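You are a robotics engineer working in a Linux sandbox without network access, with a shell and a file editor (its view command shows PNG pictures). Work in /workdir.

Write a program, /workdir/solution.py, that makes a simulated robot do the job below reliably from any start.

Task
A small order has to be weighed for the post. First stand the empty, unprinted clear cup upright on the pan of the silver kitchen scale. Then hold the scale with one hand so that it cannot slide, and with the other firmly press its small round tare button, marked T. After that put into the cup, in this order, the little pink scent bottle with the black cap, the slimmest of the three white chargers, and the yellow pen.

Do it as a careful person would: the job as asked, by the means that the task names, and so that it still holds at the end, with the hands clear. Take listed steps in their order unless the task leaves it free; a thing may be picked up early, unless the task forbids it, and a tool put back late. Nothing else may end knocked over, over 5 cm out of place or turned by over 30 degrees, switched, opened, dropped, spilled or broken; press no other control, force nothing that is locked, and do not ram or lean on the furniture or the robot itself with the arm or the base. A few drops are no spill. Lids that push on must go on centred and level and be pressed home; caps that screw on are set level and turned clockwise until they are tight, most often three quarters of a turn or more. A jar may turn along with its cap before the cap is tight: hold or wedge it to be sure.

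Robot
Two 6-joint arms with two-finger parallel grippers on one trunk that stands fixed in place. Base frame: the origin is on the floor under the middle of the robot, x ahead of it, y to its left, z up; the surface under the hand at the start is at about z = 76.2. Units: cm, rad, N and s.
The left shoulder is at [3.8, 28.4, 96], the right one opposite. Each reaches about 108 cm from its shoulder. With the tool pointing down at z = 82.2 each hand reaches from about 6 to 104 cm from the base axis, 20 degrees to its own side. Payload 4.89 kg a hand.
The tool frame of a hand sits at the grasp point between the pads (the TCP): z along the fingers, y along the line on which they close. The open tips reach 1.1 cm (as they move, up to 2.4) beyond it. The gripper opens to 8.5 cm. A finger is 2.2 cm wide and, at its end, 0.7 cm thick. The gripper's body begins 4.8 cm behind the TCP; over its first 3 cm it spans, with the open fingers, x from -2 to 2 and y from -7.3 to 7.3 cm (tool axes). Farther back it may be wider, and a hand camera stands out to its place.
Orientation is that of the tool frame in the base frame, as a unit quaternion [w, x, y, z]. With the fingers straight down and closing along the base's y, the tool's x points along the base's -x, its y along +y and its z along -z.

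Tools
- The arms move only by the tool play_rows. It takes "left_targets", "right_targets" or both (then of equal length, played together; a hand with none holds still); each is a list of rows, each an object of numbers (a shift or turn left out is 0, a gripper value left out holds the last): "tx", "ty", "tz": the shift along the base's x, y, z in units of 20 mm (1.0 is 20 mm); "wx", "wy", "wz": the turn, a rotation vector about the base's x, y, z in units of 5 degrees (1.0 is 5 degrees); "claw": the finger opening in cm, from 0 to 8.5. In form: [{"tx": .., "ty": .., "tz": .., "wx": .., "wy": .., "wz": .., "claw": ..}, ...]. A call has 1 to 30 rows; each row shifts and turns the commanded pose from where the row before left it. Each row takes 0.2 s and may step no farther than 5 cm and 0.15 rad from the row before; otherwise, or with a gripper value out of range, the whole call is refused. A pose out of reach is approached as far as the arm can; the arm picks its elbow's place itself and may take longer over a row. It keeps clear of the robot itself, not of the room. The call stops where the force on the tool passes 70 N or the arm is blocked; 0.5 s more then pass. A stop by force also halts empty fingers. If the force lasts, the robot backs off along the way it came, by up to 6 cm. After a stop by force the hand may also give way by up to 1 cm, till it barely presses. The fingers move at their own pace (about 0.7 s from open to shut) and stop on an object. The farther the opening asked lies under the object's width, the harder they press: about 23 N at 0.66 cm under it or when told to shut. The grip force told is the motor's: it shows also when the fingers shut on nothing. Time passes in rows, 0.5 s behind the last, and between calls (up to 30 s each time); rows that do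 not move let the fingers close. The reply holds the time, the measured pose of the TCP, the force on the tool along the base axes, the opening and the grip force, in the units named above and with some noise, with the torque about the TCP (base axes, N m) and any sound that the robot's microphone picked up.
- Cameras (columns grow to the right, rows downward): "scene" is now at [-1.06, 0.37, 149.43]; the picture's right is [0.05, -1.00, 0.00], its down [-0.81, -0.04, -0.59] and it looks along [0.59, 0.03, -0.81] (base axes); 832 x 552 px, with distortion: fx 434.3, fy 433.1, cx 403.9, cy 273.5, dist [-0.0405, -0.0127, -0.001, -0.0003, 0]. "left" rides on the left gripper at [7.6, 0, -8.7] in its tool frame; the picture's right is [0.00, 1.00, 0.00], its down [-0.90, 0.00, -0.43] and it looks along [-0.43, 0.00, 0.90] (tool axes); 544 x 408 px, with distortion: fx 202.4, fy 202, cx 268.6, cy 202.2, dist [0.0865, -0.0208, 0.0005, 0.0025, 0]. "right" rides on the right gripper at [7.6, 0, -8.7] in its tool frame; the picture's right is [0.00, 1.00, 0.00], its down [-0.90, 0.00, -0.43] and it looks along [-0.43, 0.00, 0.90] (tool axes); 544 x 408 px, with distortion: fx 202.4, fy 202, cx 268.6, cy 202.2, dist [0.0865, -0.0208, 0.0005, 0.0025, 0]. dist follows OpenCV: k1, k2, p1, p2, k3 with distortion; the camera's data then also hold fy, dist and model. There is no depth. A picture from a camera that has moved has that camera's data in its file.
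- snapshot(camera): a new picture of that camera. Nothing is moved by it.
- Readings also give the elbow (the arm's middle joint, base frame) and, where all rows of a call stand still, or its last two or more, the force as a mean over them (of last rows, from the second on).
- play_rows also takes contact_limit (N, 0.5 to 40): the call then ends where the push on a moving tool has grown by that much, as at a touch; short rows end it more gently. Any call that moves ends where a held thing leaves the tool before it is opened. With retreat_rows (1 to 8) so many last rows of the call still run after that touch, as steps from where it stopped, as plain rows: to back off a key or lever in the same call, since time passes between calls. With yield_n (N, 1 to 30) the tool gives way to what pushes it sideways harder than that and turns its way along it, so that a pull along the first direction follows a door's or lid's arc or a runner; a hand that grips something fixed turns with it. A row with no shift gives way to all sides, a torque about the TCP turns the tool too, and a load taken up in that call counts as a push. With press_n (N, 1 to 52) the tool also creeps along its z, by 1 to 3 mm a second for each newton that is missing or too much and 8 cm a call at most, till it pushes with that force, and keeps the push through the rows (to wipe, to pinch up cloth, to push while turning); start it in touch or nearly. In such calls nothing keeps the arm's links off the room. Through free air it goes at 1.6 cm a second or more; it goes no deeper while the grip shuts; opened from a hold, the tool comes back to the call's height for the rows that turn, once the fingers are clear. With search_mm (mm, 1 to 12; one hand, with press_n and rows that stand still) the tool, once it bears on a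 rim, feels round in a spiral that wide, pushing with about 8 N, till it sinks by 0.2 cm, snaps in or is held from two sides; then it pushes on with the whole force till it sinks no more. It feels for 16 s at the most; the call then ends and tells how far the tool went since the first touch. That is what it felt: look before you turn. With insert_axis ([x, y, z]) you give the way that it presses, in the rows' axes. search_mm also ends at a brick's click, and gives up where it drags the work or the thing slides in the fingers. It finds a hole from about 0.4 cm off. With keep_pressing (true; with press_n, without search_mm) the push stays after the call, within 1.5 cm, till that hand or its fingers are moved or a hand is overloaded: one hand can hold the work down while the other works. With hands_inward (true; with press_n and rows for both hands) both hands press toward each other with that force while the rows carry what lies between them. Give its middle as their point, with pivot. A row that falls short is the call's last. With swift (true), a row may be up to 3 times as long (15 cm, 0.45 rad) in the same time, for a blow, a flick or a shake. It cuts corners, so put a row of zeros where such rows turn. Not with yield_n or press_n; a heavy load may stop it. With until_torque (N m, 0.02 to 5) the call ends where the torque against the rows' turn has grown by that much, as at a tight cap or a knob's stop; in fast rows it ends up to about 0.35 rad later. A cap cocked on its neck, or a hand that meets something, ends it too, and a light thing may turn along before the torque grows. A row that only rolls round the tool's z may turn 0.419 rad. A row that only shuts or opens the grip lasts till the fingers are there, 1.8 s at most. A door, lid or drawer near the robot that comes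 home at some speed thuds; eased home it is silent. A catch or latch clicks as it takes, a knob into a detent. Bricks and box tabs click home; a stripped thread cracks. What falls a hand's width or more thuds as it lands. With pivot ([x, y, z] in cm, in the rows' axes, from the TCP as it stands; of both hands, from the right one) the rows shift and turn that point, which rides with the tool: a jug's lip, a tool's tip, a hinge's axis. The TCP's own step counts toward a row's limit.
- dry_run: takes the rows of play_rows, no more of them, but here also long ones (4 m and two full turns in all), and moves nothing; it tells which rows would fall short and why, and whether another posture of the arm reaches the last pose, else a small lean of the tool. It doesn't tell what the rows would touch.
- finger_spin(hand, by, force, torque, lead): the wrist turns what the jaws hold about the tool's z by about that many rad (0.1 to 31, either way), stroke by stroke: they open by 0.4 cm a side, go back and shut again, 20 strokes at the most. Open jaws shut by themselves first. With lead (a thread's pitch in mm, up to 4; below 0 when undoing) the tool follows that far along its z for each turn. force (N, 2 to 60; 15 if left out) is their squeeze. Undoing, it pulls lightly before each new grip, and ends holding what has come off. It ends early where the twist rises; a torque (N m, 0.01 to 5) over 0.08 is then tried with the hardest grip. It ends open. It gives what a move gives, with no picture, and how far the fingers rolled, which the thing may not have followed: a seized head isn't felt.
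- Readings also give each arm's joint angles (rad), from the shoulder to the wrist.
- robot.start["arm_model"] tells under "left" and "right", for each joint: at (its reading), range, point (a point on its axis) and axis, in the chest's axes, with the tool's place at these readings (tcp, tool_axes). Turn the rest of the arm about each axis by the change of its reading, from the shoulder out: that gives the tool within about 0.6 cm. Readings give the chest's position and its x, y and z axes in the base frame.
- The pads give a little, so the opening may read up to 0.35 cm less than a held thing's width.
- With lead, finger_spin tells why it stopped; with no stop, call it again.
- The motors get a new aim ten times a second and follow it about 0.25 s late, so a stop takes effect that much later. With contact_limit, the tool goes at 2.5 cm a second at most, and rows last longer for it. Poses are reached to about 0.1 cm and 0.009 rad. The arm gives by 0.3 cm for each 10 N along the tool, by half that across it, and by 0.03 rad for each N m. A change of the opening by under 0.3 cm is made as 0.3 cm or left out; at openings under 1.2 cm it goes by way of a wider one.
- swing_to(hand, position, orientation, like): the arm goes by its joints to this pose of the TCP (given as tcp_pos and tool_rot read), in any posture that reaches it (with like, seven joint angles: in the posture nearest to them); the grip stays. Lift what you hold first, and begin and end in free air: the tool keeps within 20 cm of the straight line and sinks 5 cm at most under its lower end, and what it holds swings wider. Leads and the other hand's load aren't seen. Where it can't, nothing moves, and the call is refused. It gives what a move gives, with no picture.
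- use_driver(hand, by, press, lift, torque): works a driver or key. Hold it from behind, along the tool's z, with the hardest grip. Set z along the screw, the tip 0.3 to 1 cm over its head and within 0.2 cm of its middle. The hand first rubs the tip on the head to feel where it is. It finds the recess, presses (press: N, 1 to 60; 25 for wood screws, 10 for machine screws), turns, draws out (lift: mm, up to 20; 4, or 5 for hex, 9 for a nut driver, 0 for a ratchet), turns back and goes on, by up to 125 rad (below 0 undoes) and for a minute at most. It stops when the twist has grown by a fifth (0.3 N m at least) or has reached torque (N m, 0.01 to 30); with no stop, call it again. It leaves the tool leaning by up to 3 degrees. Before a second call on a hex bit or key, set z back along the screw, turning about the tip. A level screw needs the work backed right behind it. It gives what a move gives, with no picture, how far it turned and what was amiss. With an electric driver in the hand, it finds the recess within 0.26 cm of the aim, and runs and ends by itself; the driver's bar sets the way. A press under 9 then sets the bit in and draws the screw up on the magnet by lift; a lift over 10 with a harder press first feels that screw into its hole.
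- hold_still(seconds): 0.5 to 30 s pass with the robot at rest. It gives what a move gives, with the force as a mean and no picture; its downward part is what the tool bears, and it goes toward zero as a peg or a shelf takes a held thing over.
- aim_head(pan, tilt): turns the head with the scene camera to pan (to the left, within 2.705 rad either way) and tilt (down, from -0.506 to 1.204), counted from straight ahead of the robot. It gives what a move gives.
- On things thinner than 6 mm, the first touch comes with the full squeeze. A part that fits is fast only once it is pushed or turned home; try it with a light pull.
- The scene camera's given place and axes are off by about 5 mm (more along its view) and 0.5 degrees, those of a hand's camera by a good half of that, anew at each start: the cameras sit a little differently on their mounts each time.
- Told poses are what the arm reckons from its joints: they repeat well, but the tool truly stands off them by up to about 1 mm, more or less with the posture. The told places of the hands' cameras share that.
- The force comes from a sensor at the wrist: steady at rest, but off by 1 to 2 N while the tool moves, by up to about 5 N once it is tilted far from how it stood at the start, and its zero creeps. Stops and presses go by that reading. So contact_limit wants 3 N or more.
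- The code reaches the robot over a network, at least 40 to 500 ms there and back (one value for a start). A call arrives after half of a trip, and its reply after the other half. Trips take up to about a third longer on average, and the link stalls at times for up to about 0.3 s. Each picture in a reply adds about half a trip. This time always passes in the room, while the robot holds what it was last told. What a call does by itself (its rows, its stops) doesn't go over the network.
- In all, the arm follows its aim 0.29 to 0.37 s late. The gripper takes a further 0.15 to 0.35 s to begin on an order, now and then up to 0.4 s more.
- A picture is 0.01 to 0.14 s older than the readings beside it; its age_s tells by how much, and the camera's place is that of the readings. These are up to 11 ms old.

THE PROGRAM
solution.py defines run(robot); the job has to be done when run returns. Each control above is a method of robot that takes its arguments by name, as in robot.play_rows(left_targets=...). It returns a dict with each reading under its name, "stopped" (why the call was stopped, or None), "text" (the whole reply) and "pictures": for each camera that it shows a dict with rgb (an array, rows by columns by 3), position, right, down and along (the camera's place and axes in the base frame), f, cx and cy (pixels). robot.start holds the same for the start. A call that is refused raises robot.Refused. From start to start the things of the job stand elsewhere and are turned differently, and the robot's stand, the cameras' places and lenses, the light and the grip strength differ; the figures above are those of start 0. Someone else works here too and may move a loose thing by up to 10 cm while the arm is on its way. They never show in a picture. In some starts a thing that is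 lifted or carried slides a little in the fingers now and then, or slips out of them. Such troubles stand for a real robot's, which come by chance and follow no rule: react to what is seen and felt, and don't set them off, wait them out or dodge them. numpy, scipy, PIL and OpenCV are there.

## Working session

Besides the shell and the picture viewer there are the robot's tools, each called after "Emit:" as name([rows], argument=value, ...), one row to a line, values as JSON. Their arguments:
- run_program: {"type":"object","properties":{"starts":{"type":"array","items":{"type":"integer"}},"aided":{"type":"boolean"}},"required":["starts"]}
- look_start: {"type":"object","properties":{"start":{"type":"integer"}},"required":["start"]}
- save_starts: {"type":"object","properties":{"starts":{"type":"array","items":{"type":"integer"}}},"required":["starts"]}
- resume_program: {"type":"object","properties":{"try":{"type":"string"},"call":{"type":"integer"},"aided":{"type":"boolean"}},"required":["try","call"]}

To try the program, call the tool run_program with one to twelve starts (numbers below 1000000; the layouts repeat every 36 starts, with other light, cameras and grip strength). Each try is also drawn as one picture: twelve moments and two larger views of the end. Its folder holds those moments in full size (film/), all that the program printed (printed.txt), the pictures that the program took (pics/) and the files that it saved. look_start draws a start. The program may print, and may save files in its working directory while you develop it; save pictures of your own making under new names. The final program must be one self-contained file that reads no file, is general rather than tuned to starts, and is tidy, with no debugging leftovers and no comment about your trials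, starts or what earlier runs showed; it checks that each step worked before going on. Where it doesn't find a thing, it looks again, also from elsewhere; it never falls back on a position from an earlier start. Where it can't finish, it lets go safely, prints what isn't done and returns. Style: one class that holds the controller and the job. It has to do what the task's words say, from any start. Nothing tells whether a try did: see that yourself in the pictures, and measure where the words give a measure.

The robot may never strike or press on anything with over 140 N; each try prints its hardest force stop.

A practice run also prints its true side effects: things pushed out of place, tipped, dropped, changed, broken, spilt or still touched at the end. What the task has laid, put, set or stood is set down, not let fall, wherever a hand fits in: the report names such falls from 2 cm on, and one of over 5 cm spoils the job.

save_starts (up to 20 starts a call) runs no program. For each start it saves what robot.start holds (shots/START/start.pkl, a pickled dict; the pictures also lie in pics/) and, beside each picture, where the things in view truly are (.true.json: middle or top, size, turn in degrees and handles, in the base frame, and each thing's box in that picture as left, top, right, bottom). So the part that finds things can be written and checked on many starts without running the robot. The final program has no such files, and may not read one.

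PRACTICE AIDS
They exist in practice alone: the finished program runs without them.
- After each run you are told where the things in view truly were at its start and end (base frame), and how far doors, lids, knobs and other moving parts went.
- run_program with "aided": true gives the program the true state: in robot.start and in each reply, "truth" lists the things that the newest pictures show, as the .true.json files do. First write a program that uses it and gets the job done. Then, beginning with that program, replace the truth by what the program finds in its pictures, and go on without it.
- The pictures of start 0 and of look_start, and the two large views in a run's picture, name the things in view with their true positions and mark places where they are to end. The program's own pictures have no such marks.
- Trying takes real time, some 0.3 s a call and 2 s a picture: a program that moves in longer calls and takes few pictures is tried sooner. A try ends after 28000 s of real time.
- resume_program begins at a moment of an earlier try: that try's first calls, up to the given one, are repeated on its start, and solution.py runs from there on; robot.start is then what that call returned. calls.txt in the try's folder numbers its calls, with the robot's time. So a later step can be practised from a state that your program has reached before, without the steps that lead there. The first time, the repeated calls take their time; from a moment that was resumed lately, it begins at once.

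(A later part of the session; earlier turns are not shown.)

```bash
cd /workdir; sed -n 1,420p job.py
```

```text
"""Weigh a small order: stand the clear cup on the scale, tare the scale, then fill the cup.

Lengths are in cm and places in the robot's base frame; headings and tilts are in degrees.
A pose is a position and a matrix whose columns are the axes of the thing or tool.
A ball is a row (x, y, z, radius); hands, arms and held things are modelled by balls.
"""
import itertools
from functools import partial
from types import SimpleNamespace as Record

import cv2
import numpy as np
from scipy import ndimage
from scipy.optimize import least_squares, minimize
from scipy.spatial import cKDTree
from scipy.spatial.distance import cdist
from scipy.spatial.transform import Rotation

UP = np.array([0.0, 0.0, 1.0])
SIDE = {"left": 1, "right": -1}
OTHER = {"left": "right", "right": "left"}
HAND_CAMERA = np.array([7.6, 0.0, -8.7])
WIDE_OPEN = 8.5
TABLE = 76.2
CRUISE = 105.0
WORK_AREA = np.array([[14.0, -80.0], [112.0, 80.0]])
TRIES = 6

CUP, SCALE = "clear cup", "scale"
BOTTLE, CHARGER, PEN = "pink scent bottle", "slim white charger", "yellow pen"
ORDER = (BOTTLE, CHARGER, PEN)

# The cup: its height, the thickness of its floor, and its radii.
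CUP_HEIGHT, CUP_FLOOR = 13.35, 0.4
CUP_RIM, CUP_MOUTH, CUP_FOOT = 5.3, 5.0, 3.1

# The scale: places on it, from the middle of its top.
SCALE_TOP = TABLE + 1.8
SCALE_HALF = (8.5, 11.0)
PAN, DISPLAY, BUTTON, CORNER = (0, 1.8, 0), (0, -8.7, 0), (5.4, -8.7, 0.3), (-6.3, -8.7, 0)

# Things as rounded prisms along their own z:
# (half width, half depth, corner radius, bottom, top, shift along y, colour, weight).
PARTS = {
    SCALE: [(*SCALE_HALF, 2.0, -0.3, 0.0, 0, "grey", 1.0)],
    BOTTLE: [(1.25, 1.25, 1.25, -3.0, 3.0, 0, "pink", 1.0), (1.2, 1.2, 1.2, 3.0, 5.2, 0, "dark", 0.5)],
    CHARGER: [(1.0, 1.3, 0.45, -2.15, 2.15, 0, "white", 1.0),
              (0.3, 0.06, 0.03, 2.3, 3.8, -0.63, "white", 0.15),
              (0.3, 0.06, 0.03, 2.3, 3.8, 0.63, "white", 0.15)],
    PEN: [(0.56, 0.56, 0.56, -2.35, 2.35, 0, "yellow", 1.0), (0.5, 0.5, 0.5, -6.0, -2.35, 0, "white", 0.35)],
}
ITEMS = {
    BOTTLE: Record(colour="pink", radius=1.25, ends=(-3.0, 5.2), inset=1.2),
    CHARGER: Record(colour="white", radius=1.3, ends=(-2.2, 3.8)),
    PEN: Record(colour="yellow", radius=0.55, ends=(-13.15, 2.35), inset=2.4),
}
# The step in a colour map that counts as half an edge.
SOFTNESS = {"pink": 0.8, "yellow": 0.8, "white": 0.15, "dark": 0.4, "grey": 0.6}
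# Scores that are believed at once, and scores that are believed if nothing better turns up.
SURE = {CUP: 0.33, SCALE: 0.62, BOTTLE: 0.55, CHARGER: 0.68, PEN: 0.66}
FAIR = {CUP: 0.26, SCALE: 0.55, BOTTLE: 0.36, CHARGER: 0.48, PEN: 0.5}


class Weighing:
    """Controls both arms and their cameras, and does the job."""

    def __init__(self, robot):
        self.robot = robot
        self.state = robot.start
        self.mount = {camera: np.zeros(6) for camera in robot.start["pictures"]}
        self.gain = {}
        self.album = []
        self.scene = None
        self.clouds = []
        self.known = {}
        self.trail = {name: [] for name in SURE}
        self.failed_grasps = []
        self.spots_in_cup = []
        self.untared = None
        self.reading = None
        self.load = None

    # ---------------------------------------------------------------- geometry

    @staticmethod
    def unit(vectors):
        return vectors / np.maximum(np.linalg.norm(vectors, axis=-1, keepdims=True), 1e-9)

    @staticmethod
    def turn(axis, degrees=np.degrees(1)):
        """Rotation about a unit axis, or by a rotation vector if no angle is given."""
        return Rotation.from_rotvec(np.radians(degrees) * np.asarray(axis, float)).as_matrix()

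    @staticmethod
    def level(heading):
        angle = np.radians(heading)
        return np.stack([np.cos(angle), np.sin(angle), np.zeros_like(angle)], -1)

    @staticmethod
    def facing(heading, tilt=0):
        """Tool axes with the fingers down, tilted forward along the heading."""
        return Rotation.from_euler("ZY", [heading, -tilt], degrees=True).as_matrix() * [-1, 1, -1]

    @staticmethod
    def apart(first, second):
        return np.linalg.norm(np.asarray(first)[..., :2] - np.asarray(second)[..., :2], axis=-1)

    @staticmethod
    def placed(balls, position, axes):
        return np.c_[balls[:, :3] @ axes.T + position, balls[:, 3]]

    @staticmethod
    def grid(low, high, step, heights):
        spans = np.arange(low[0], high[0], step), np.arange(low[1], high[1], step), heights
        return np.stack(np.meshgrid(*spans, indexing="ij"), -1).astype(np.float32)

    @staticmethod
    def disc(size):
        return cv2.getStructuringElement(cv2.MORPH_ELLIPSE, (int(size) | 1,) * 2)

    @staticmethod
    def climb(score, steps, effort):
        """The best score near zero, and the arguments that give it."""
        simplex = np.vstack([np.zeros(len(steps)), np.diag(steps)])
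        options = {"initial_simplex": simplex, "maxfev": effort, "xatol": 0.008, "fatol": 0.002}
        result = minimize(lambda x: -score(x), simplex[0], method="Nelder-Mead", options=options)
        return -result.fun, result.x

    def frame(self, z_axis, y_axis):
        y_axis = self.unit(y_axis - (y_axis @ z_axis) * z_axis)
        return np.c_[np.cross(y_axis, z_axis), y_axis, z_axis]

    def on_scale(self, place):
        return self.known[SCALE].centre + self.known[SCALE].axes @ place

    # ---------------------------------------------------------------- the robot's body

    def pose(self, hand):
        w, x, y, z = self.state[hand + "_tool_rot"]
        return np.array(self.state[hand + "_tcp_pos"], float), Rotation.from_quat([x, y, z, w]).as_matrix()

    @staticmethod
    def shoulder(hand):
        return np.array([6.0, 42.0 * SIDE[hand], 96.0])

    def arm(self, hand, position, axes):
        """The posture in which an arm holds a tool pose, and whether it can."""
        shoulder, upper, fore = self.shoulder(hand), 42.5, 39.2
        wrist = position - 24.2 * axes[:, 2]
        sweep = np.arctan2(*(wrist - shoulder)[1::-1])
        sweep += SIDE[hand] * np.arcsin(13.4 / max(13.4, self.apart(wrist, shoulder)))
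        outward = self.level(np.degrees(sweep))
        link = self.unit(np.cross(axes[:, 2], np.cross(UP, outward)))
        bend = wrist - 10 * link
        twist = np.arctan2(-link @ axes[:, 1], -link @ axes[:, 0])
        out, up = (bend - shoulder) @ outward, (bend - shoulder)[2]
        span = np.hypot(out, up)
        rise = np.arctan2(up, out) + np.arccos(np.clip((upper**2 + span**2 - fore**2) / (2 * upper * span), -1, 1))
        elbow = shoulder + upper * (np.cos(rise) * outward + np.sin(rise) * UP)
        joints = [elbow, shoulder + out * outward + up * UP, bend, wrist]
        return Record(fits=16 < span < 80.3 and abs(twist) < 2.85, sweep=sweep, twist=twist, joints=joints)

    @staticmethod
    def tip(opening):
        """How far the finger tips reach beyond the TCP."""
        return 2.4 - 0.014 * opening**2

    def hand_balls(self, opening):
        tip, half = self.tip(opening), opening / 2
        balls = [(0, 0, z, 4) for z in (-11, -14, -17, -20)] + [(5, 0, -11, 2)]
        for side in (-1, 1):
            balls += [(x, side * (half + 0.35), tip - 0.35, 0.35) for x in (-0.75, 0, 0.75)]
            balls += [(x, side * (half + 0.65), tip - back, 0.6) for x in (-0.5, 0.5) for back in (1.2, 2.2, 3.2)]
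            for x in (-1, 1):
                knuckle = (0.6 * x, side * (5 + 0.15 * opening), -6.2 - 0.3 * opening, 1.15)
                balls += list(np.linspace((0.1 * x, side * (half + 1.9), tip - 5.1, 1.15), knuckle, 4))
            balls += [(0, 2.5 * side, -7, 2), (-3.6, 1.5 * side, -10, 2), (8.1, side, -9.8, 2)]
        return np.array(balls)

    def limb_balls(self, hand, position, axes):
        """The shut hand with its wrist and forearm."""
        joints = self.arm(hand, position, axes).joints
        links = np.vstack([np.linspace(*ends, count) for *ends, count in zip(joints, joints[1:], (8, 3, 3))])
        return np.vstack([self.placed(self.hand_balls(0), position, axes), np.c_[links, np.full(len(links), 6.0)]])

    def hand_for(self, *places):
        return min(SIDE, key=lambda hand: sum(self.apart(place, self.shoulder(hand))**3 for place in places))

    # ---------------------------------------------------------------- motion

    def path(self, hand, start, goal, step):
        """Poses along a straight line. The tool leans over directly, and spins the way round that the wrist allows."""
        leans, headings, turns = [], [], []
        for position, axes in (start, goal):
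            leans.append(np.arccos(min(1, -axes[2, 2])) * self.unit(np.cross(axes[:, 2], UP)))
            headings.append(np.degrees(np.arctan2(*(self.turn(-leans[-1]) @ -axes[:, 0])[1::-1])))
            arm = self.arm(hand, position, axes)
            turns.append(np.degrees(arm.sweep + arm.twist))
        headings[1] += 360 * round((turns[1] - turns[0] - headings[1] + headings[0]) / 360)
        angle = np.hypot(np.radians(headings[1] - headings[0]), np.linalg.norm(leans[1] - leans[0]))
        count = int(np.ceil(max(1, np.linalg.norm(goal[0] - start[0]) / step, angle / 0.12))) + 1
        stages = (np.linspace(*ends, count) for ends in ((start[0], goal[0]), leans, headings))
        return [(position, self.turn(lean) @ self.facing(heading)) for position, lean, heading in zip(*stages)]

    def play(self, hand, rows, **options):
        """Play rows and tell whether they were stopped; raises if the load has left the fingers."""
        for first in range(0, len(rows), 30):
            self.state = self.robot.play_rows(**{hand + "_targets": rows[first:first + 30]}, **options)
            if self.state["stopped"]:
                break
        load = self.load
        if load and load.hand == hand and (self.state[hand + "_opening"] < 0.3 * load.width
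                                           or "held thing left" in str(self.state["stopped"])):
            self.load = None
            self.trail[load.name].insert(0, self.pose(hand)[0] * [1, 1, 0] + (TABLE + 2) * UP)
            raise RuntimeError(f"the {load.name} slipped out of the fingers")
        return bool(self.state["stopped"])

    def drive(self, hand, position, axes=None, claw=None, step=4.0, **options):
        """Go straight for a pose; gives the distance that is left."""
        start = self.pose(hand)
        poses = self.path(hand, start, (position, start[1] if axes is None else axes), step)
        rows = []
        for before, after in zip(poses, poses[1:]):
            spin = Rotation.from_matrix(after[1] @ before[1].T).as_rotvec(degrees=True)
            values = np.r_[(after[0] - before[0]) / 2, spin / 5].tolist()
            rows.append(dict(zip(("tx", "ty", "tz", "wx", "wy", "wz"), values)))
        if claw is not None:
            rows[0]["claw"] = float(claw)
        self.play(hand, rows, **options)
        return np.linalg.norm(self.pose(hand)[0] - position)

    def move(self, hand, position, axes=None, claw=None, step=4.0):
        if self.drive(hand, position, axes, claw, step) > 1.5:
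            raise RuntimeError(f"the {hand} hand did not get where it was sent")

    def feel(self, hand, position, step=0.6, force=4):
        """Creep toward a position until something is touched; gives the distance that is left."""
        return self.drive(hand, position, step=step, contact_limit=force)

    def rise(self, hand, height):
        position = self.pose(hand)[0]
        if position[2] < height - 0.5:
            self.move(hand, np.r_[position[:2], height], step=3.0)

    def travel(self, hand, position, axes, claw):
        """Go to a pose from above, over everything on the table."""
        self.rise(hand, CRUISE)
        self.move(hand, np.r_[position[:2], max(CRUISE, position[2])], axes, claw)
        if position[2] < CRUISE:
            self.move(hand, position, axes, step=3.0)

    def parking(self, hand):
        return np.array([48.0, 52.0 * SIDE[hand], 112.0]), self.facing(0)

    def park(self, *hands):
        for hand in hands:
            if np.linalg.norm(self.pose(hand)[0] - self.parking(hand)[0]) > 1:
                self.travel(hand, *self.parking(hand), WIDE_OPEN)

    def grip(self, hand, opening):
        self.play(hand, [{"claw": float(opening)}, {}, {}])
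        return self.state[hand + "_opening"]

    # ---------------------------------------------------------------- cameras

    def develop(self, camera, picture):
        """A view: the picture without distortion, the part of it that is usable, and its place."""
        lens = np.array([[picture["f"], 0, picture["cx"]], [0, picture["fy"], picture["cy"]], [0, 0, 1]])
        height, width = picture["rgb"].shape[:2]
        u, v = cv2.initUndistortRectifyMap(lens, np.array(picture["dist"]), None, lens, (width, height), cv2.CV_32FC1)
        usable = (u > 0) & (u < width - 1) & (v > 0) & (v < height - 1)
        if camera in SIDE:
            between_fingers = (v < 335) & (abs(u - picture["cx"]) < 8 * self.state[camera + "_opening"] - 3)
            usable &= (v < 226) | between_fingers
        rgb = cv2.remap(np.asarray(picture["rgb"], np.uint8), u, v, cv2.INTER_CUBIC, borderMode=cv2.BORDER_REPLICATE)
        told = np.array(picture["position"], float), np.array([picture[key] for key in ("right", "down", "along")])
        view = Record(camera=camera, rgb=rgb, usable=usable.astype(np.float32), lens=lens, told=told, maps={})
        return self.remount(view, self.mount[camera])

    def remount(self, view, mount):
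        view.eye = view.told[0] + mount[:3] @ view.told[1]
        view.axes = self.turn(mount[3:]) @ view.told[1]
        return view

    def look(self, camera):
        return self.develop(camera, self.robot.snapshot(camera=camera)["pictures"][camera])

    @staticmethod
    def project(view, points):
        image = (points - view.eye) @ (view.lens @ view.axes).T
        return (image[..., :2] / np.maximum(image[..., 2:], 1e-3)).astype(np.float32)

    def rays(self, view, pixels):
        return self.unit(np.c_[pixels, np.ones(len(pixels))] @ np.linalg.inv(view.lens).T @ view.axes)

    @staticmethod
    def sample(image, pixels):
        table = np.asarray(pixels, np.float32).reshape(len(pixels), -1, 2)
        return cv2.remap(image, table, None, cv2.INTER_LINEAR).reshape(pixels.shape[:-1])

    def calibrate(self, camera, views):
        """Find how a hand's camera really sits on its mount, from features that its views share."""
        sift = cv2.SIFT_create(1500, contrastThreshold=0.02)
        features = []
        for view in views:
            grey = (255 * (cv2.cvtColor(view.rgb, cv2.COLOR_RGB2GRAY) / 255)**0.7).astype(np.uint8)
            keys, marks = sift.detectAndCompute(grey, cv2.erode(view.usable.astype(np.uint8), np.ones((9, 9))))
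            if len(keys) > 1:
                features.append((view, np.array([key.pt for key in keys]) - 0.25, marks))
        pairs = []
        for (one, pixels, marks), (two, others, other_marks) in itertools.combinations(features, 2):
            found = [best for best, second in cv2.BFMatcher().knnMatch(marks, other_marks, k=2)
                     if best.distance < 0.75 * second.distance]
            pairs.append((one, pixels[[m.queryIdx for m in found]], two, others[[m.trainIdx for m in found]]))

        def misses(mount):
            for view in views:
                self.remount(view, mount)
            return np.concatenate([
                200 * (self.unit(np.cross(two.eye - one.eye, self.rays(one, pixels))) * self.rays(two, others)).sum(1)
                for one, pixels, two, others in pairs])

        mount, spread = self.mount[camera], np.repeat([0.3, 0.005], 3)
        for gate in (6, 1.5):
            good = abs(misses(mount)) < gate
            mount = least_squares(lambda x: np.r_[misses(x)[good], 0.4 * x / spread], mount,
                                  loss="soft_l1", f_scale=0.4, x_scale=spread).x
        self.mount[camera] = mount
        for view in views:
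            self.remount(view, mount)

    def balance(self, camera, views):
        """Take a camera's colour cast and brightness from the wooden table top."""
        pixels = np.vstack([cv2.blur(view.rgb, (3, 3))[view.usable > 0][::7] for view in views]) + 4.0
        pixels = pixels[pixels.max(1) > 50]
        tints, wood = np.log(pixels[:, ::2] / pixels[:, 1:2]), np.array([0.65, -0.35])
        for _ in range(8):
            near = np.linalg.norm(tints - wood, axis=1) < 0.2
            wood = tints[near].mean(0)
        self.gain[camera] = np.exp([0.62 - wood[0], 0, -0.32 - wood[1]]) / np.median(pixels[near, 1])

    def colour(self, view, name):
        """A map of how much each pixel has a colour."""
        if not view.maps:
            smooth = cv2.GaussianBlur(view.rgb.astype(np.float32), (0, 0), 0.5) + 4
            red, green, blue = channels = np.moveaxis(smooth * self.gain[view.camera].astype(np.float32), 2, 0)
            warm, cool, creamy = np.log(red / green), np.log(blue / green), np.maximum(green - blue, 0.01)

            def near(value, middle, spread):
                return 1 / (1 + ((value - middle) / spread)**4)

            view.maps = {
                "pink": near(warm, 0.37, 0.15) * near(cool, 0.16, 0.13) * np.clip(4 * green - 1.2, 0, 1),
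                "yellow": (np.clip(creamy / green / 0.75, 0, 1) * near((red - green) / creamy, 0.18, 0.22)
                           * np.clip((green - 0.7) / 1.7, 0, 1)),
                "white": np.clip(np.log(2 * channels.min(0)) / 2.1, 0, 1.2),
                "dark": np.clip(np.log(1.9 / channels.max(0)) / 1.1, 0, 1),
                "grey": (np.clip((0.45 - (red - blue) / (red + blue)) / 0.35, 0, 1)
                         * np.clip((0.42 - warm) / 0.3, 0, 1)),
                "wood": near(warm, 0.62, 0.25) * near(cool, -0.32, 0.25),
                "light": np.log(2 * blue) / 2.1,
            }
        return view.maps[name]

    def overview(self):
        self.park(*SIDE)
        view = self.look("scene")
        self.balance("scene", [view])
        return view

    def survey(self):
        """Look the table over with both hands' cameras, and calibrate them on the way."""
        self.album = []
        for hand, side in SIDE.items():
            self.park(OTHER[hand])
            views = []
            for x, y, z, heading, tilt in ((54, 28, 110, 0, 10), (62, 8, 108, 55, 12), (76, 14, 113, 35, 28),
                                           (74, 28, 112, 0, 25), (68, 42, 110, -50, 15), (66, 28, 106, -105, 0)):
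                self.travel(hand, np.array([x, y * side, z], float), self.facing(heading * side, tilt), WIDE_OPEN)
                views.append(self.look(hand))
            self.calibrate(hand, views)
            self.balance(hand, views)
            self.album += views
        self.scene = self.overview()

    def look_round(self, hand, place, aside=0, height=CRUISE):
        """Three views of a place from close together, which also give the heights around it."""
        self.park(OTHER[hand])
        far = self.apart(place, self.shoulder(hand))
        # Tall things stand at the back, so far places are looked at from the middle of the table only.
        if far > 100 or (far > 80 and aside < 0):
            return []
        heading = np.degrees(np.arctan2(*(place - self.shoulder(hand))[1::-1])) + SIDE[hand] * aside
        for tilt in np.arange(np.clip(0.6 * (far - 45), 0, 30), 56, 5):
            axes = self.facing(heading, tilt)
            sight, eye = self.unit(axes @ [-0.2, 0, 1]), axes @ HAND_CAMERA
            middle = place + sight * (height + eye[2] - place[2]) / sight[2] - eye
            inward = -SIDE[hand] * axes[:, 1]
            stations = middle + [5 * inward, -inward, 2 * inward - 5 * self.level(heading)]
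            if all(self.arm(hand, station, axes).fits and np.hypot(*station[:2]) > 24 for station in stations):
                break
        else:
            return []
        if self.apart(self.pose(hand)[0], middle) > 8:
            self.travel(hand, stations[0], axes, WIDE_OPEN)
        else:
            self.rise(hand, height)
            self.move(hand, stations[0], axes, WIDE_OPEN)
        views = [self.look(hand)]
        for station in stations[1:]:
            self.move(hand, station, axes)
            views.append(self.look(hand))
        self.clouds.append(self.stereo(views))
        return views

    def sweep(self, views):
        """Points on the surfaces that the first view shares with the other two, by a sweep of level planes."""
        def detail(view):
            light = np.log(cv2.GaussianBlur(view.rgb.astype(np.float32), (0, 0), 0.7) + 25)
```

```bash
cd /workdir; sed -n 420,820p job.py
```

```text
            light = np.log(cv2.GaussianBlur(view.rgb.astype(np.float32), (0, 0), 0.7) + 25)
            return (light - cv2.GaussianBlur(light, (0, 0), 3)) * view.usable[..., None]

        def plane(view, z):
            camera = view.lens @ view.axes
            return np.c_[camera[:, :2], camera @ (z * UP - view.eye)]

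        def product(one, two):
            return cv2.blur(cv2.transform(one * two, np.ones((1, 3))), (7, 7))

        first, (base, *others) = views[0], map(detail, views)
        heights, energy = np.arange(TABLE - 1.2, min(CRUISE - 3, first.eye[2] - 7), 0.4), product(base, base)
        agreement = []
        for z in heights:
            warped = [cv2.warpPerspective(other, plane(first, z) @ np.linalg.inv(plane(view, z)), energy.shape[::-1])
                      for view, other in zip(views[1:], others)]
            one, two = (2 * product(base, other) / (energy + product(other, other) + 2e-4) for other in warped)
            agreement.append(0.5 * np.minimum(one, two) + 0.25 * (one + two))
        agreement = np.array(agreement)
        layer, best = agreement.argmax(0), agreement.max(0)
        agreement[abs(np.arange(len(heights))[:, None, None] - layer) < 5] = -1
        good = (best > 0.7) & (best - agreement.max(0) > 0.12) & ((base**2).sum(2) > 0.4 * energy)
        good &= cv2.erode(first.usable, np.ones((7, 7))) > 0
        rays = self.rays(first, np.argwhere(good)[:, ::-1])
        return first.eye + rays * ((heights[layer[good]] - first.eye[2]) / rays[:, 2])[:, None]

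    def stereo(self, views):
        """The surface points on which the sweeps from all three views agree."""
        clouds = [self.sweep(views[i:] + views[:i]) for i in range(3)]
        points = np.vstack(clouds)
        for cloud in clouds:
            points = points[cKDTree(cloud).query(points, 5, distance_upper_bound=0.6)[0][:, -1] < 0.6]
        return points

    # ---------------------------------------------------------------- matching shapes to views

    def shape(self, name, girth=1.0):
        """The corner points, colour and weight of each part of a thing."""
        rim = self.level(np.arange(11.25, 360, 22.5))
        parts = []
        for width, depth, corner, bottom, top, shift, colour, weight in PARTS[name]:
            section = girth * (np.sign(rim) * [width - corner, depth - corner, 0] + corner * rim) + [0, shift, 0]
            parts.append((np.vstack([section + bottom * UP, section + top * UP]), colour, weight))
        return parts

    def probe(self, view, shape, centre, axes, slack):
        """All round the outline of each part of a thing: how sharply its colour ends there, how strong
        the colour is inside, whether the picture holds the place, and whether no other part hides it."""
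        outlines = []
        for points, colour, _ in shape:
            points = points @ axes.T + centre
            hull = cv2.convexHull(self.project(view, points))[:, 0]
            edges = np.concatenate([hull[1:], hull[:1]]) - hull
            lengths = np.hypot(*edges.T) + 1e-6
            outlines.append((np.linalg.norm(points.mean(0) - view.eye), hull, edges, lengths,
                             edges[:, ::-1] * [1, -1] / lengths[:, None], colour))
        results = []
        for far, hull, edges, lengths, normals, colour in outlines:
            ends = np.cumsum(lengths)
            along = (np.arange(48) + 0.5) / 48 * ends[-1]
            edge = np.searchsorted(ends, along)
            points = hull[edge] + edges[edge] * (1 - (ends[edge] - along) / lengths[edge])[:, None]
            thickness, gap = (hull * normals).sum(1) @ lengths / 2 / ends[-1], max(1.1, slack * view.lens[0, 0] / far)
            pixels = points + np.array([-min(gap, thickness), gap, -thickness])[:, None, None] * normals[edge]
            bare = np.ones(48, bool)
            for near, cover, _, _, outward, other_colour in outlines:
                if near < far and other_colour != colour:
                    bare &= (pixels[0] @ outward.T - (cover * outward).sum(1)).max(1) > 0
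            inside, outside, core = self.sample(self.colour(view, colour), pixels)
            step = (1 + SOFTNESS[colour]) * (inside - outside) / (abs(inside - outside) + SOFTNESS[colour])
            results.append((step, np.minimum(core / 0.85, 1), self.sample(view.usable, pixels[1:2])[0] > 0.5, bare))
        return np.swapaxes(results, 0, 1)

    def match(self, views, shape, centre, axes, slack=0.0):
        """A smooth score, up to about 1, for how well a thing in a pose lies on what the views show."""
        step, core, usable, bare = np.stack([self.probe(view, shape, centre, axes, slack) for view in views], 1)
        weights = np.array([[weight] for _, _, weight in shape])
        shown = weights * usable * bare
        quality = (shown * (0.7 * step + 0.3 * core)).sum() / (shown.sum() + 0.3 * 48 * weights.sum())
        return quality * (1 + 0.3 / len(views))

    def verdict(self, views, shape, centre, axes, slack=0.0):
        """A strict score from the three best views: the body has to be of one colour and bounded on all sides,
        and the lesser parts (cap, prongs, barrel) have to stand out as well."""
        scores = []
        for view in views:
            step, core, usable, bare = self.probe(view, shape, centre, axes, slack)
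            step, core, count = step * usable * bare, core * usable * bare, bare.sum(1) + 1
            weakest = ndimage.uniform_filter1d(step[0] + 1 - bare[0], 7, mode="wrap").min()
            scores.append(step[0].sum() * core[0].sum() / count[0]**2 * np.interp(weakest, (0, 0.5), (0.7, 1))
                          * np.interp(step[1:].sum() / count[1:].sum(), (0.05, 0.35), (0.6, 1)))
        return np.mean(sorted(scores)[-3:])

    def fit(self, name, views, centre, axes, slacks, girth=1.0):
        """The pose near a given one in which a thing matches the views best."""
        shape = self.shape(name, girth)
        free = np.diag([1, 1, 0, 0, 0, 0.1] if name == SCALE else [1, 1, 1, 0.5, 0.5, 0.5 * (name == CHARGER)])
        free = free[free.any(1)]

        def shifted(change):
            return centre + (change @ free)[:3], axes @ self.turn((change @ free)[3:])

        def merit(change):
            pose = shifted(change)
            tilt = np.arccos(min(1, abs(pose[1][2]).max())) if name == CHARGER else 0
            return self.match(views, shape, *pose, slack) - 0.12 * min(tilt, 0.4)

        for slack in slacks:
            best, change = self.climb(merit, np.full(len(free), 0.15 + slack), 45 * len(free))
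            centre, axes = shifted(change)
        score = best if name == SCALE else self.verdict(views, shape, centre, axes, 0.2)
        return Record(score=score, merit=best, centre=centre, axes=axes, views=views)

    def rim_match(self, views, centres):
        """How much of a thin, even ring like the cup's rim is seen round each centre."""
        total = seen = 0
        for view in views:
            ring = self.project(view, centres[:, None] + CUP_RIM * self.level(np.arange(0, 360, 7.5)))
            normals = self.unit((np.roll(ring, 1, 1) - np.roll(ring, -1, 1))[..., ::-1] * [1, -1])
            gap = np.maximum(2.2, 0.45 * view.lens[0, 0] / ((centres - view.eye) @ view.axes[2]))[:, None, None]
            bands = [self.sample(self.colour(view, "light"), ring + side * gap * normals) for side in (-1, 0, 1)]
            ridge = np.maximum(abs(bands[1] - (bands[0] + bands[2]) / 2) - 0.3 * abs(bands[0] - bands[2]), 0)
            rough = sum(abs(np.roll(band, 1, 1) - np.roll(band, -1, 1)) for band in bands)
            shown = self.sample(view.usable, ring)
            total += (ridge / (ridge + 0.02 + 0.5 * rough) * np.clip(5 * bands[1] - 1.2, 0, 1) * shown).sum(1)
            seen += shown.sum(1)
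        return total / np.maximum(seen, 28 * min(len(views), 3))

    def button_match(self, views, centre, axes):
        """How clearly a dark disc is seen where a scale in this pose has its button."""
        middles = self.grid((-0.6, -0.6), (0.7, 0.7), 0.3, [0]).reshape(-1, 1, 3) + centre + axes @ BUTTON
        contrasts = []
        for view in views:
            inner, outer = (self.project(view, middles + r * self.level(np.arange(0, 360, 30))) for r in (0.65, 1.3))
            step = self.sample(self.colour(view, "light"), outer) - self.sample(self.colour(view, "light"), inner)
            contrasts.append(np.percentile(step * self.sample(view.usable, outer), 25, axis=1).max())
        return max(contrasts)

    # ---------------------------------------------------------------- finding things

    @staticmethod
    def peaks(scores, count, radii):
        """Indices of the highest scores, no two within the radii of each other."""
        for _ in range(count):
            index = np.unravel_index(scores.argmax(), scores.shape)
            yield index
            scores[tuple(slice(max(0, i - radius), i + radius + 1) for i, radius in zip(index, radii))] = -np.inf

    def detect_cups(self, views, low, high, heights=(TABLE + CUP_HEIGHT, SCALE_TOP + CUP_HEIGHT)):
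        """Upright cups, given by the middles of their rims."""
        centres = self.grid(low, high, 0.3, heights)
        chunks = np.array_split(centres.reshape(-1, 3), centres.size // 12000 + 1)
        scores = np.concatenate([self.rim_match(views, chunk) for chunk in chunks]).reshape(centres.shape[:3])
        free = np.eye(3)[:3 if len(views) > 1 else 2]
        for index in self.peaks(scores, 3, (12, 12, 1)):
            score, shift = self.climb(lambda x: self.rim_match(views, (centres[index] + x @ free)[None])[0],
                                      np.full(len(free), 0.15), 80)
            yield Record(score=score, centre=centres[index] + shift @ free, axes=np.eye(3))

    def detect_scales(self, views, low, high):
        centres = self.grid(low - 16, high + 16, 0.5, [SCALE_TOP])[:, :, 0]
        pixels = [(view, self.project(view, centres)) for view in views]
        top = sum(self.sample(self.colour(view, "grey") * view.usable, place) for view, place in pixels)
        top /= sum(self.sample(view.usable, place) for view, place in pixels) + 0.01
        turns = [self.turn(UP, yaw) for yaw in range(0, 180, 6)]
        scores = []
        for axes in turns:
            outside = (abs(self.grid((-16, -16), (16.1, 16.1), 0.5, [0])[:, :, 0] @ axes)[..., :2] - SCALE_HALF).max(-1)
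            zones = (0.5, outside < -2), (0.5, abs(outside + 1) <= 1), (-0.7, abs(outside - 1) < 1)
            scores.append(cv2.filter2D(top, -1, sum(weight * zone / zone.sum() for weight, zone in zones)))
        for yaw, *index in self.peaks(np.array(scores)[:, 32:-32, 32:-32], 3, (len(turns), 10, 10)):
            found = self.fit(SCALE, views, centres[32:, 32:][tuple(index)], turns[yaw], (0.8, 0.25, 0))
            before = self.known[SCALE].axes[:, 0] if SCALE in self.known else np.zeros(3)
            found.axes = max((found.axes, found.axes * [-1, -1, 1]),
                             key=lambda axes: self.button_match(views, found.centre, axes) + 0.05 * axes[:, 0] @ before)
            yield found

    def blobs(self, name, view):
        """A map of the patches that have an item's colour and about its width."""
        size = ITEMS[name].radius * view.lens[0, 0] * -view.axes[2, 2] / (view.eye[2] - TABLE - 4)
        core = cv2.morphologyEx(cv2.blur(self.colour(view, ITEMS[name].colour), (3, 3)), cv2.MORPH_OPEN,
                                self.disc(1.2 * size))
        return cv2.GaussianBlur(cv2.morphologyEx(core, cv2.MORPH_TOPHAT, self.disc(4.5 * size)), (0, 0), 0.7 * size)

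    def guesses(self, name, views, centre, slack):
        """Four distinct ways in which an item may lie or stand at a place; the best comes first."""
        turns = [self.frame(self.level(yaw), self.level(yaw + 90)) for yaw in range(0, 360, 20)]
        if name == CHARGER:
            turns += [axes @ self.turn(UP, 90) for axes in turns] + [self.turn(UP, yaw) for yaw in range(0, 180, 30)]
        else:
            turns += [self.turn(self.level(yaw), lean) for yaw in range(0, 360, 60) for lean in (17, 50)] + [np.eye(3)]
        shape, chosen = self.shape(name), []
        for axes in sorted(turns, key=lambda axes: -self.match(views, shape, centre, axes, slack)):
            if all(abs(axes[2, 0] - other[2, 0]) > 0.9 or axes[:, 2] @ other[:, 2] < 0.8 for other in chosen):
                chosen.append(axes)
        return chosen[:4]

    def detect_items(self, name, views, low, high):
        centres = self.grid(low, high, 0.6, np.arange(TABLE + 0.5, TABLE + (17 if name == PEN else 9), 0.6))
        total = seen = 0
        for view in views:
            pixels = self.project(view, centres)
            shown = self.sample(view.usable, pixels)
            total, seen = total + np.sqrt(self.sample(self.blobs(name, view), pixels)) * shown, seen + shown
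        rough = []
        for index in self.peaks(total / np.maximum(seen + 0.5, 3), 5 + len(views) // 3, (4, 4, 12)):
            centre = centres[index].astype(float)
            sighted = [view for view in views if self.sample(view.usable, self.project(view, centre[None])) > 0.5]
            sighted = sorted(sighted or views, key=lambda view: np.linalg.norm(view.eye - centre))[:5]
            rough.append(self.fit(name, sighted, centre, self.guesses(name, sighted, centre, 0.5)[0], (0.4, 0)))
        for best in sorted(rough, key=lambda found: -found.score)[:3]:
            if best.score > 0.2:
                fits = [self.fit(name, best.views, best.centre, axes, (0.2, 0))
                        for axes in self.guesses(name, best.views, best.centre, 0.15)]
                best = max([best] + fits, key=lambda found: found.merit + 0.5 * found.score)
            # What a bulkier shape fits as well is one of the other chargers.
            if name == CHARGER and self.fit(name, best.views, best.centre, best.axes, (0.3, 0), 1.3).merit > best.merit:
                best.score *= 0.6
            yield best

    def detect(self, name, views, near=None, reach=14):
        """Likely poses of a thing in the views, near a place or anywhere; the best comes first."""
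        low, high = WORK_AREA if near is None else (near[:2] - reach, near[:2] + reach)
        finder = {CUP: self.detect_cups, SCALE: self.detect_scales}.get(name, partial(self.detect_items, name))
        fits = sorted(finder(views, low, high), key=lambda found: -found.score)
        return [found for rank, found in enumerate(fits)
                if all(self.apart(found.centre, better.centre) > 2 for better in fits[:rank])]

    def places(self, name):
        """Places where a thing may be, the likeliest first."""
        if name in self.known:
            yield self.known[name].centre
        if name in (CUP, SCALE):
            yield from (found.centre for found in self.detect(name, [self.overview()])[:2])
        elif self.trail[name]:
            scene, spots = self.overview(), self.grid(*WORK_AREA, 0.5, [TABLE + 2])[:, :, 0]
            gained = self.sample(self.blobs(name, scene) - self.blobs(name, self.scene), self.project(scene, spots))
            yield from (spots[index] for index in self.peaks(gained, 2, (20, 20)) if gained[index] > 0.08)
        else:
            yield from (found.centre for found in self.detect(name, self.album))
        yield from self.trail[name][:2]
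        self.survey()
        yield from (found.centre for found in self.detect(name, self.album))
        yield None
        yield from self.grid((36, -48), (90, 49), 24, [TABLE + 2]).reshape(-1, 3)
        yield None

    def sight(self, name, place, aside):
        """The best fit for a thing in a close look at a place."""
        hand = self.hand_for(place, *([self.known[CUP].centre] if name in ITEMS else []))
        views = self.look_round(hand, place, aside) or self.look_round(OTHER[hand], place, aside)
        found = self.detect(name, views, place)[0] if views else Record(score=0, centre=place)
        found.views, found.aside = views, aside
        return found

    def seek(self, name):
        """Find a thing with a hand's camera, from several sides and at further places if need be."""
        sightings = []
        for place in self.places(name):
            if place is None:
                best = max(sightings, key=lambda found: found.score)
                if best.score >= FAIR[name] and (found := self.sight(name, best.centre, best.aside)).score >= FAIR[name]:
                    self.known[name] = found
                    return found
                continue
            for aside in (0, 40, -40):
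                found = self.sight(name, place, aside)
                sightings.append(found)
                if found.score >= SURE[name]:
                    self.known[name] = found
                    return found
                if found.score >= 0.7 * FAIR[name]:
                    place = found.centre
                elif len(sightings) > 3:
                    break
        raise LookupError(f"the {name} is nowhere to be seen")

    def track(self, name, view):
        """Bring the place of the cup or the scale up to date from one view; gives how far it has moved."""
        old = self.known[name]
        if name == CUP:
            fits = list(self.detect_cups([view], old.centre - 12, old.centre + 12, [old.centre[2]]))
        else:
            fits = self.detect(name, [view], old.centre, 12) + [self.fit(name, [view], old.centre, old.axes, (0.25, 0))]
        found = max(fits, key=lambda fit: fit.score + 0.05 * (self.apart(fit.centre, old.centre) < 1))
        if found.score < 0.75 * FAIR[name]:
            return np.inf
        self.known[name] = found
        return self.apart(found.centre, old.centre) + 10 * np.linalg.norm(found.axes[:, 0] - old.axes[:, 0])

    # ---------------------------------------------------------------- the scale's display

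    def read_display(self, views):
        """The ink on the display, seen squarely, with 20 pixels to the cm."""
        patch = self.grid((-2.75, -1.05), (2.76, 1.06), 0.05, [0])[:, :, 0] + DISPLAY
        inks = []
        for view in views:
            scale = self.fit(SCALE, [view], self.known[SCALE].centre, self.known[SCALE].axes, (0,))
            light = self.sample(self.colour(view, "light"), self.project(view, scale.centre + patch @ scale.axes.T))
            inks.append(cv2.morphologyEx(light, cv2.MORPH_BLACKHAT, self.disc(23)))
        return np.median(inks, 0)

    def shows_zero(self, ink):
        """Whether the text has changed and is as short as "0 g"; the cup alone takes two digits."""
        columns = np.nonzero(ink.max(1) > 0.5 * ink.max())[0]
        return np.ptp(columns) < 20 * 3.4 and self.difference(ink, self.untared) > 0.15

    @staticmethod
    def difference(ink, earlier):
        """How unlike two readings are, when laid over each other as well as can be."""
        return 1 - cv2.matchTemplate(np.pad(ink, 6, "edge"), earlier, cv2.TM_CCOEFF_NORMED).max()

    def inspect(self):
        """Look at the scale with the cup on it; gives the views."""
        for _ in range(3):
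            display = self.on_scale(DISPLAY)
            views = self.look_round(self.hand_for(display), display)
            scales = self.detect(SCALE, views, display, 20) if views else []
            if scales and scales[0].score >= FAIR[SCALE]:
                self.known[SCALE] = scales[0]
                if self.apart(display, self.on_scale(DISPLAY)) < 4:
                    break
            else:
                views = self.seek(SCALE).views
        cup = self.detect(CUP, views, self.on_scale(PAN), 8)[0]
        if cup.score >= FAIR[CUP]:
            self.known[CUP] = cup
        else:
            self.seek(CUP)
        return views

    def cup_is_on_pan(self, tolerance):
        rim = self.known[CUP].centre
        return self.apart(rim, self.on_scale(PAN)) < tolerance and abs(rim[2] - SCALE_TOP - CUP_HEIGHT) < 0.9

    # ---------------------------------------------------------------- room to move

    def item_balls(self, name):
        item = ITEMS[name]
        return np.linspace((0, 0, item.ends[0] + item.radius, item.radius),
                           (0, 0, item.ends[1] - item.radius, item.radius), 14)

    def height_map(self, name, cell):
        """The heights of everything but the named thing, on a grid over the work area."""
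        points = np.vstack([self.clouds[-1]] + [cloud[cloud[:, 2] > TABLE + 9] for cloud in self.clouds[:-1]])
        rim = self.known[CUP].centre
        points = points[self.apart(points, rim) > CUP_RIM + 1.2]
        if name in ITEMS:
            ends, found = ITEMS[name].ends, self.known[name]
            local = (points - found.centre) @ found.axes - np.mean(ends) * UP
            points = points[(abs(local) - [*PARTS[name][0][:2], np.ptp(ends) / 2]).max(1) > 0.7]
        cells = self.grid(*WORK_AREA, cell, [0])[:, :, 0]
        heights = np.full(cells.shape[:2], TABLE, np.float32)
        scale = self.known[SCALE]
        heights[(abs((cells - scale.centre) @ scale.axes)[..., :2] < SCALE_HALF).all(-1)] = SCALE_TOP
        if name != CUP:
            heights[self.apart(cells, rim) < CUP_RIM] = rim[2]
        index = np.clip(np.rint((points[:, :2] - WORK_AREA[0]) / cell), 0, np.array(heights.shape) - 1).astype(int)
        np.maximum.at(heights, tuple(index.T), points[:, 2])
        # Of tall things the cameras see only a part, so these are taken to be wider.
        return np.maximum(heights, cv2.dilate(heights * (heights > TABLE + 19), self.disc(3 / cell)))

    def clearance(self, name, cell=0.35):
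        """A function that gives the room round balls near a thing, negative where they cut into something."""
        heights = self.height_map(name, cell)
        corner = np.maximum((self.known[name].centre[:2] - 22 - WORK_AREA[0]) // cell, 0).astype(int)
        heights = heights[corner[0]:, corner[1]:][:int(44 / cell), :int(44 / cell)]
        free = np.arange(TABLE, CRUISE + 5, cell) > heights[..., None] + 0.01
        field = ndimage.distance_transform_edt(free, cell) - ndimage.distance_transform_edt(~free, cell) * 0.5
        origin = np.r_[WORK_AREA[0] + corner * cell, TABLE]

        def room(balls):
            return ndimage.map_coordinates(field, (balls[:, :3] - origin).T / cell, order=1, mode="nearest") - balls[:, 3]

        return room

    def route(self, start, goal):
        """The point to go by so that a carried thing stays over bare table as far as may be."""
        cells = self.grid(*WORK_AREA, 1.0, [TABLE])[:, :, 0]
        risk = (1 - cv2.GaussianBlur(self.sample(self.colour(self.scene, "wood"), self.project(self.scene, cells)),
                                     (0, 0), 5))**2

        def cost(via):
            legs = [np.linspace(end[:2], via[:2], 20) - WORK_AREA[0] for end in (start, goal)]
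            return sum(self.apart(leg[0], leg[-1]) * (0.15 + self.sample(risk, leg[:, ::-1]).mean()) for leg in legs)

        middle = (start + goal) / 2
        return min(self.grid(middle - 21, middle + 22, 3, [0]).reshape(-1, 3), key=cost).astype(float)

    def carry(self, position, axes, lowest):
        """Take the load over a position, turning it on the way; it stays above the lowest height."""
        hand = self.load.hand
        start, start_axes = self.pose(hand)
        via = self.route(start, position)
        heights = np.maximum(cv2.dilate(self.load.heights, self.disc(9)) + 2.2, lowest)
        balls = np.vstack([self.hand_balls(self.load.width), self.load.balls])

        def height_for(first, last):
            poses = self.path(hand, *((np.r_[place[:2], start[2]], turn) for place, turn in (first, last)), 2.0)
            swept = np.vstack([self.placed(balls, *pose) for pose in poses])
            index = np.clip(swept[:, :2] - WORK_AREA[0], 0, np.array(heights.shape) - 1).round().astype(int)
```

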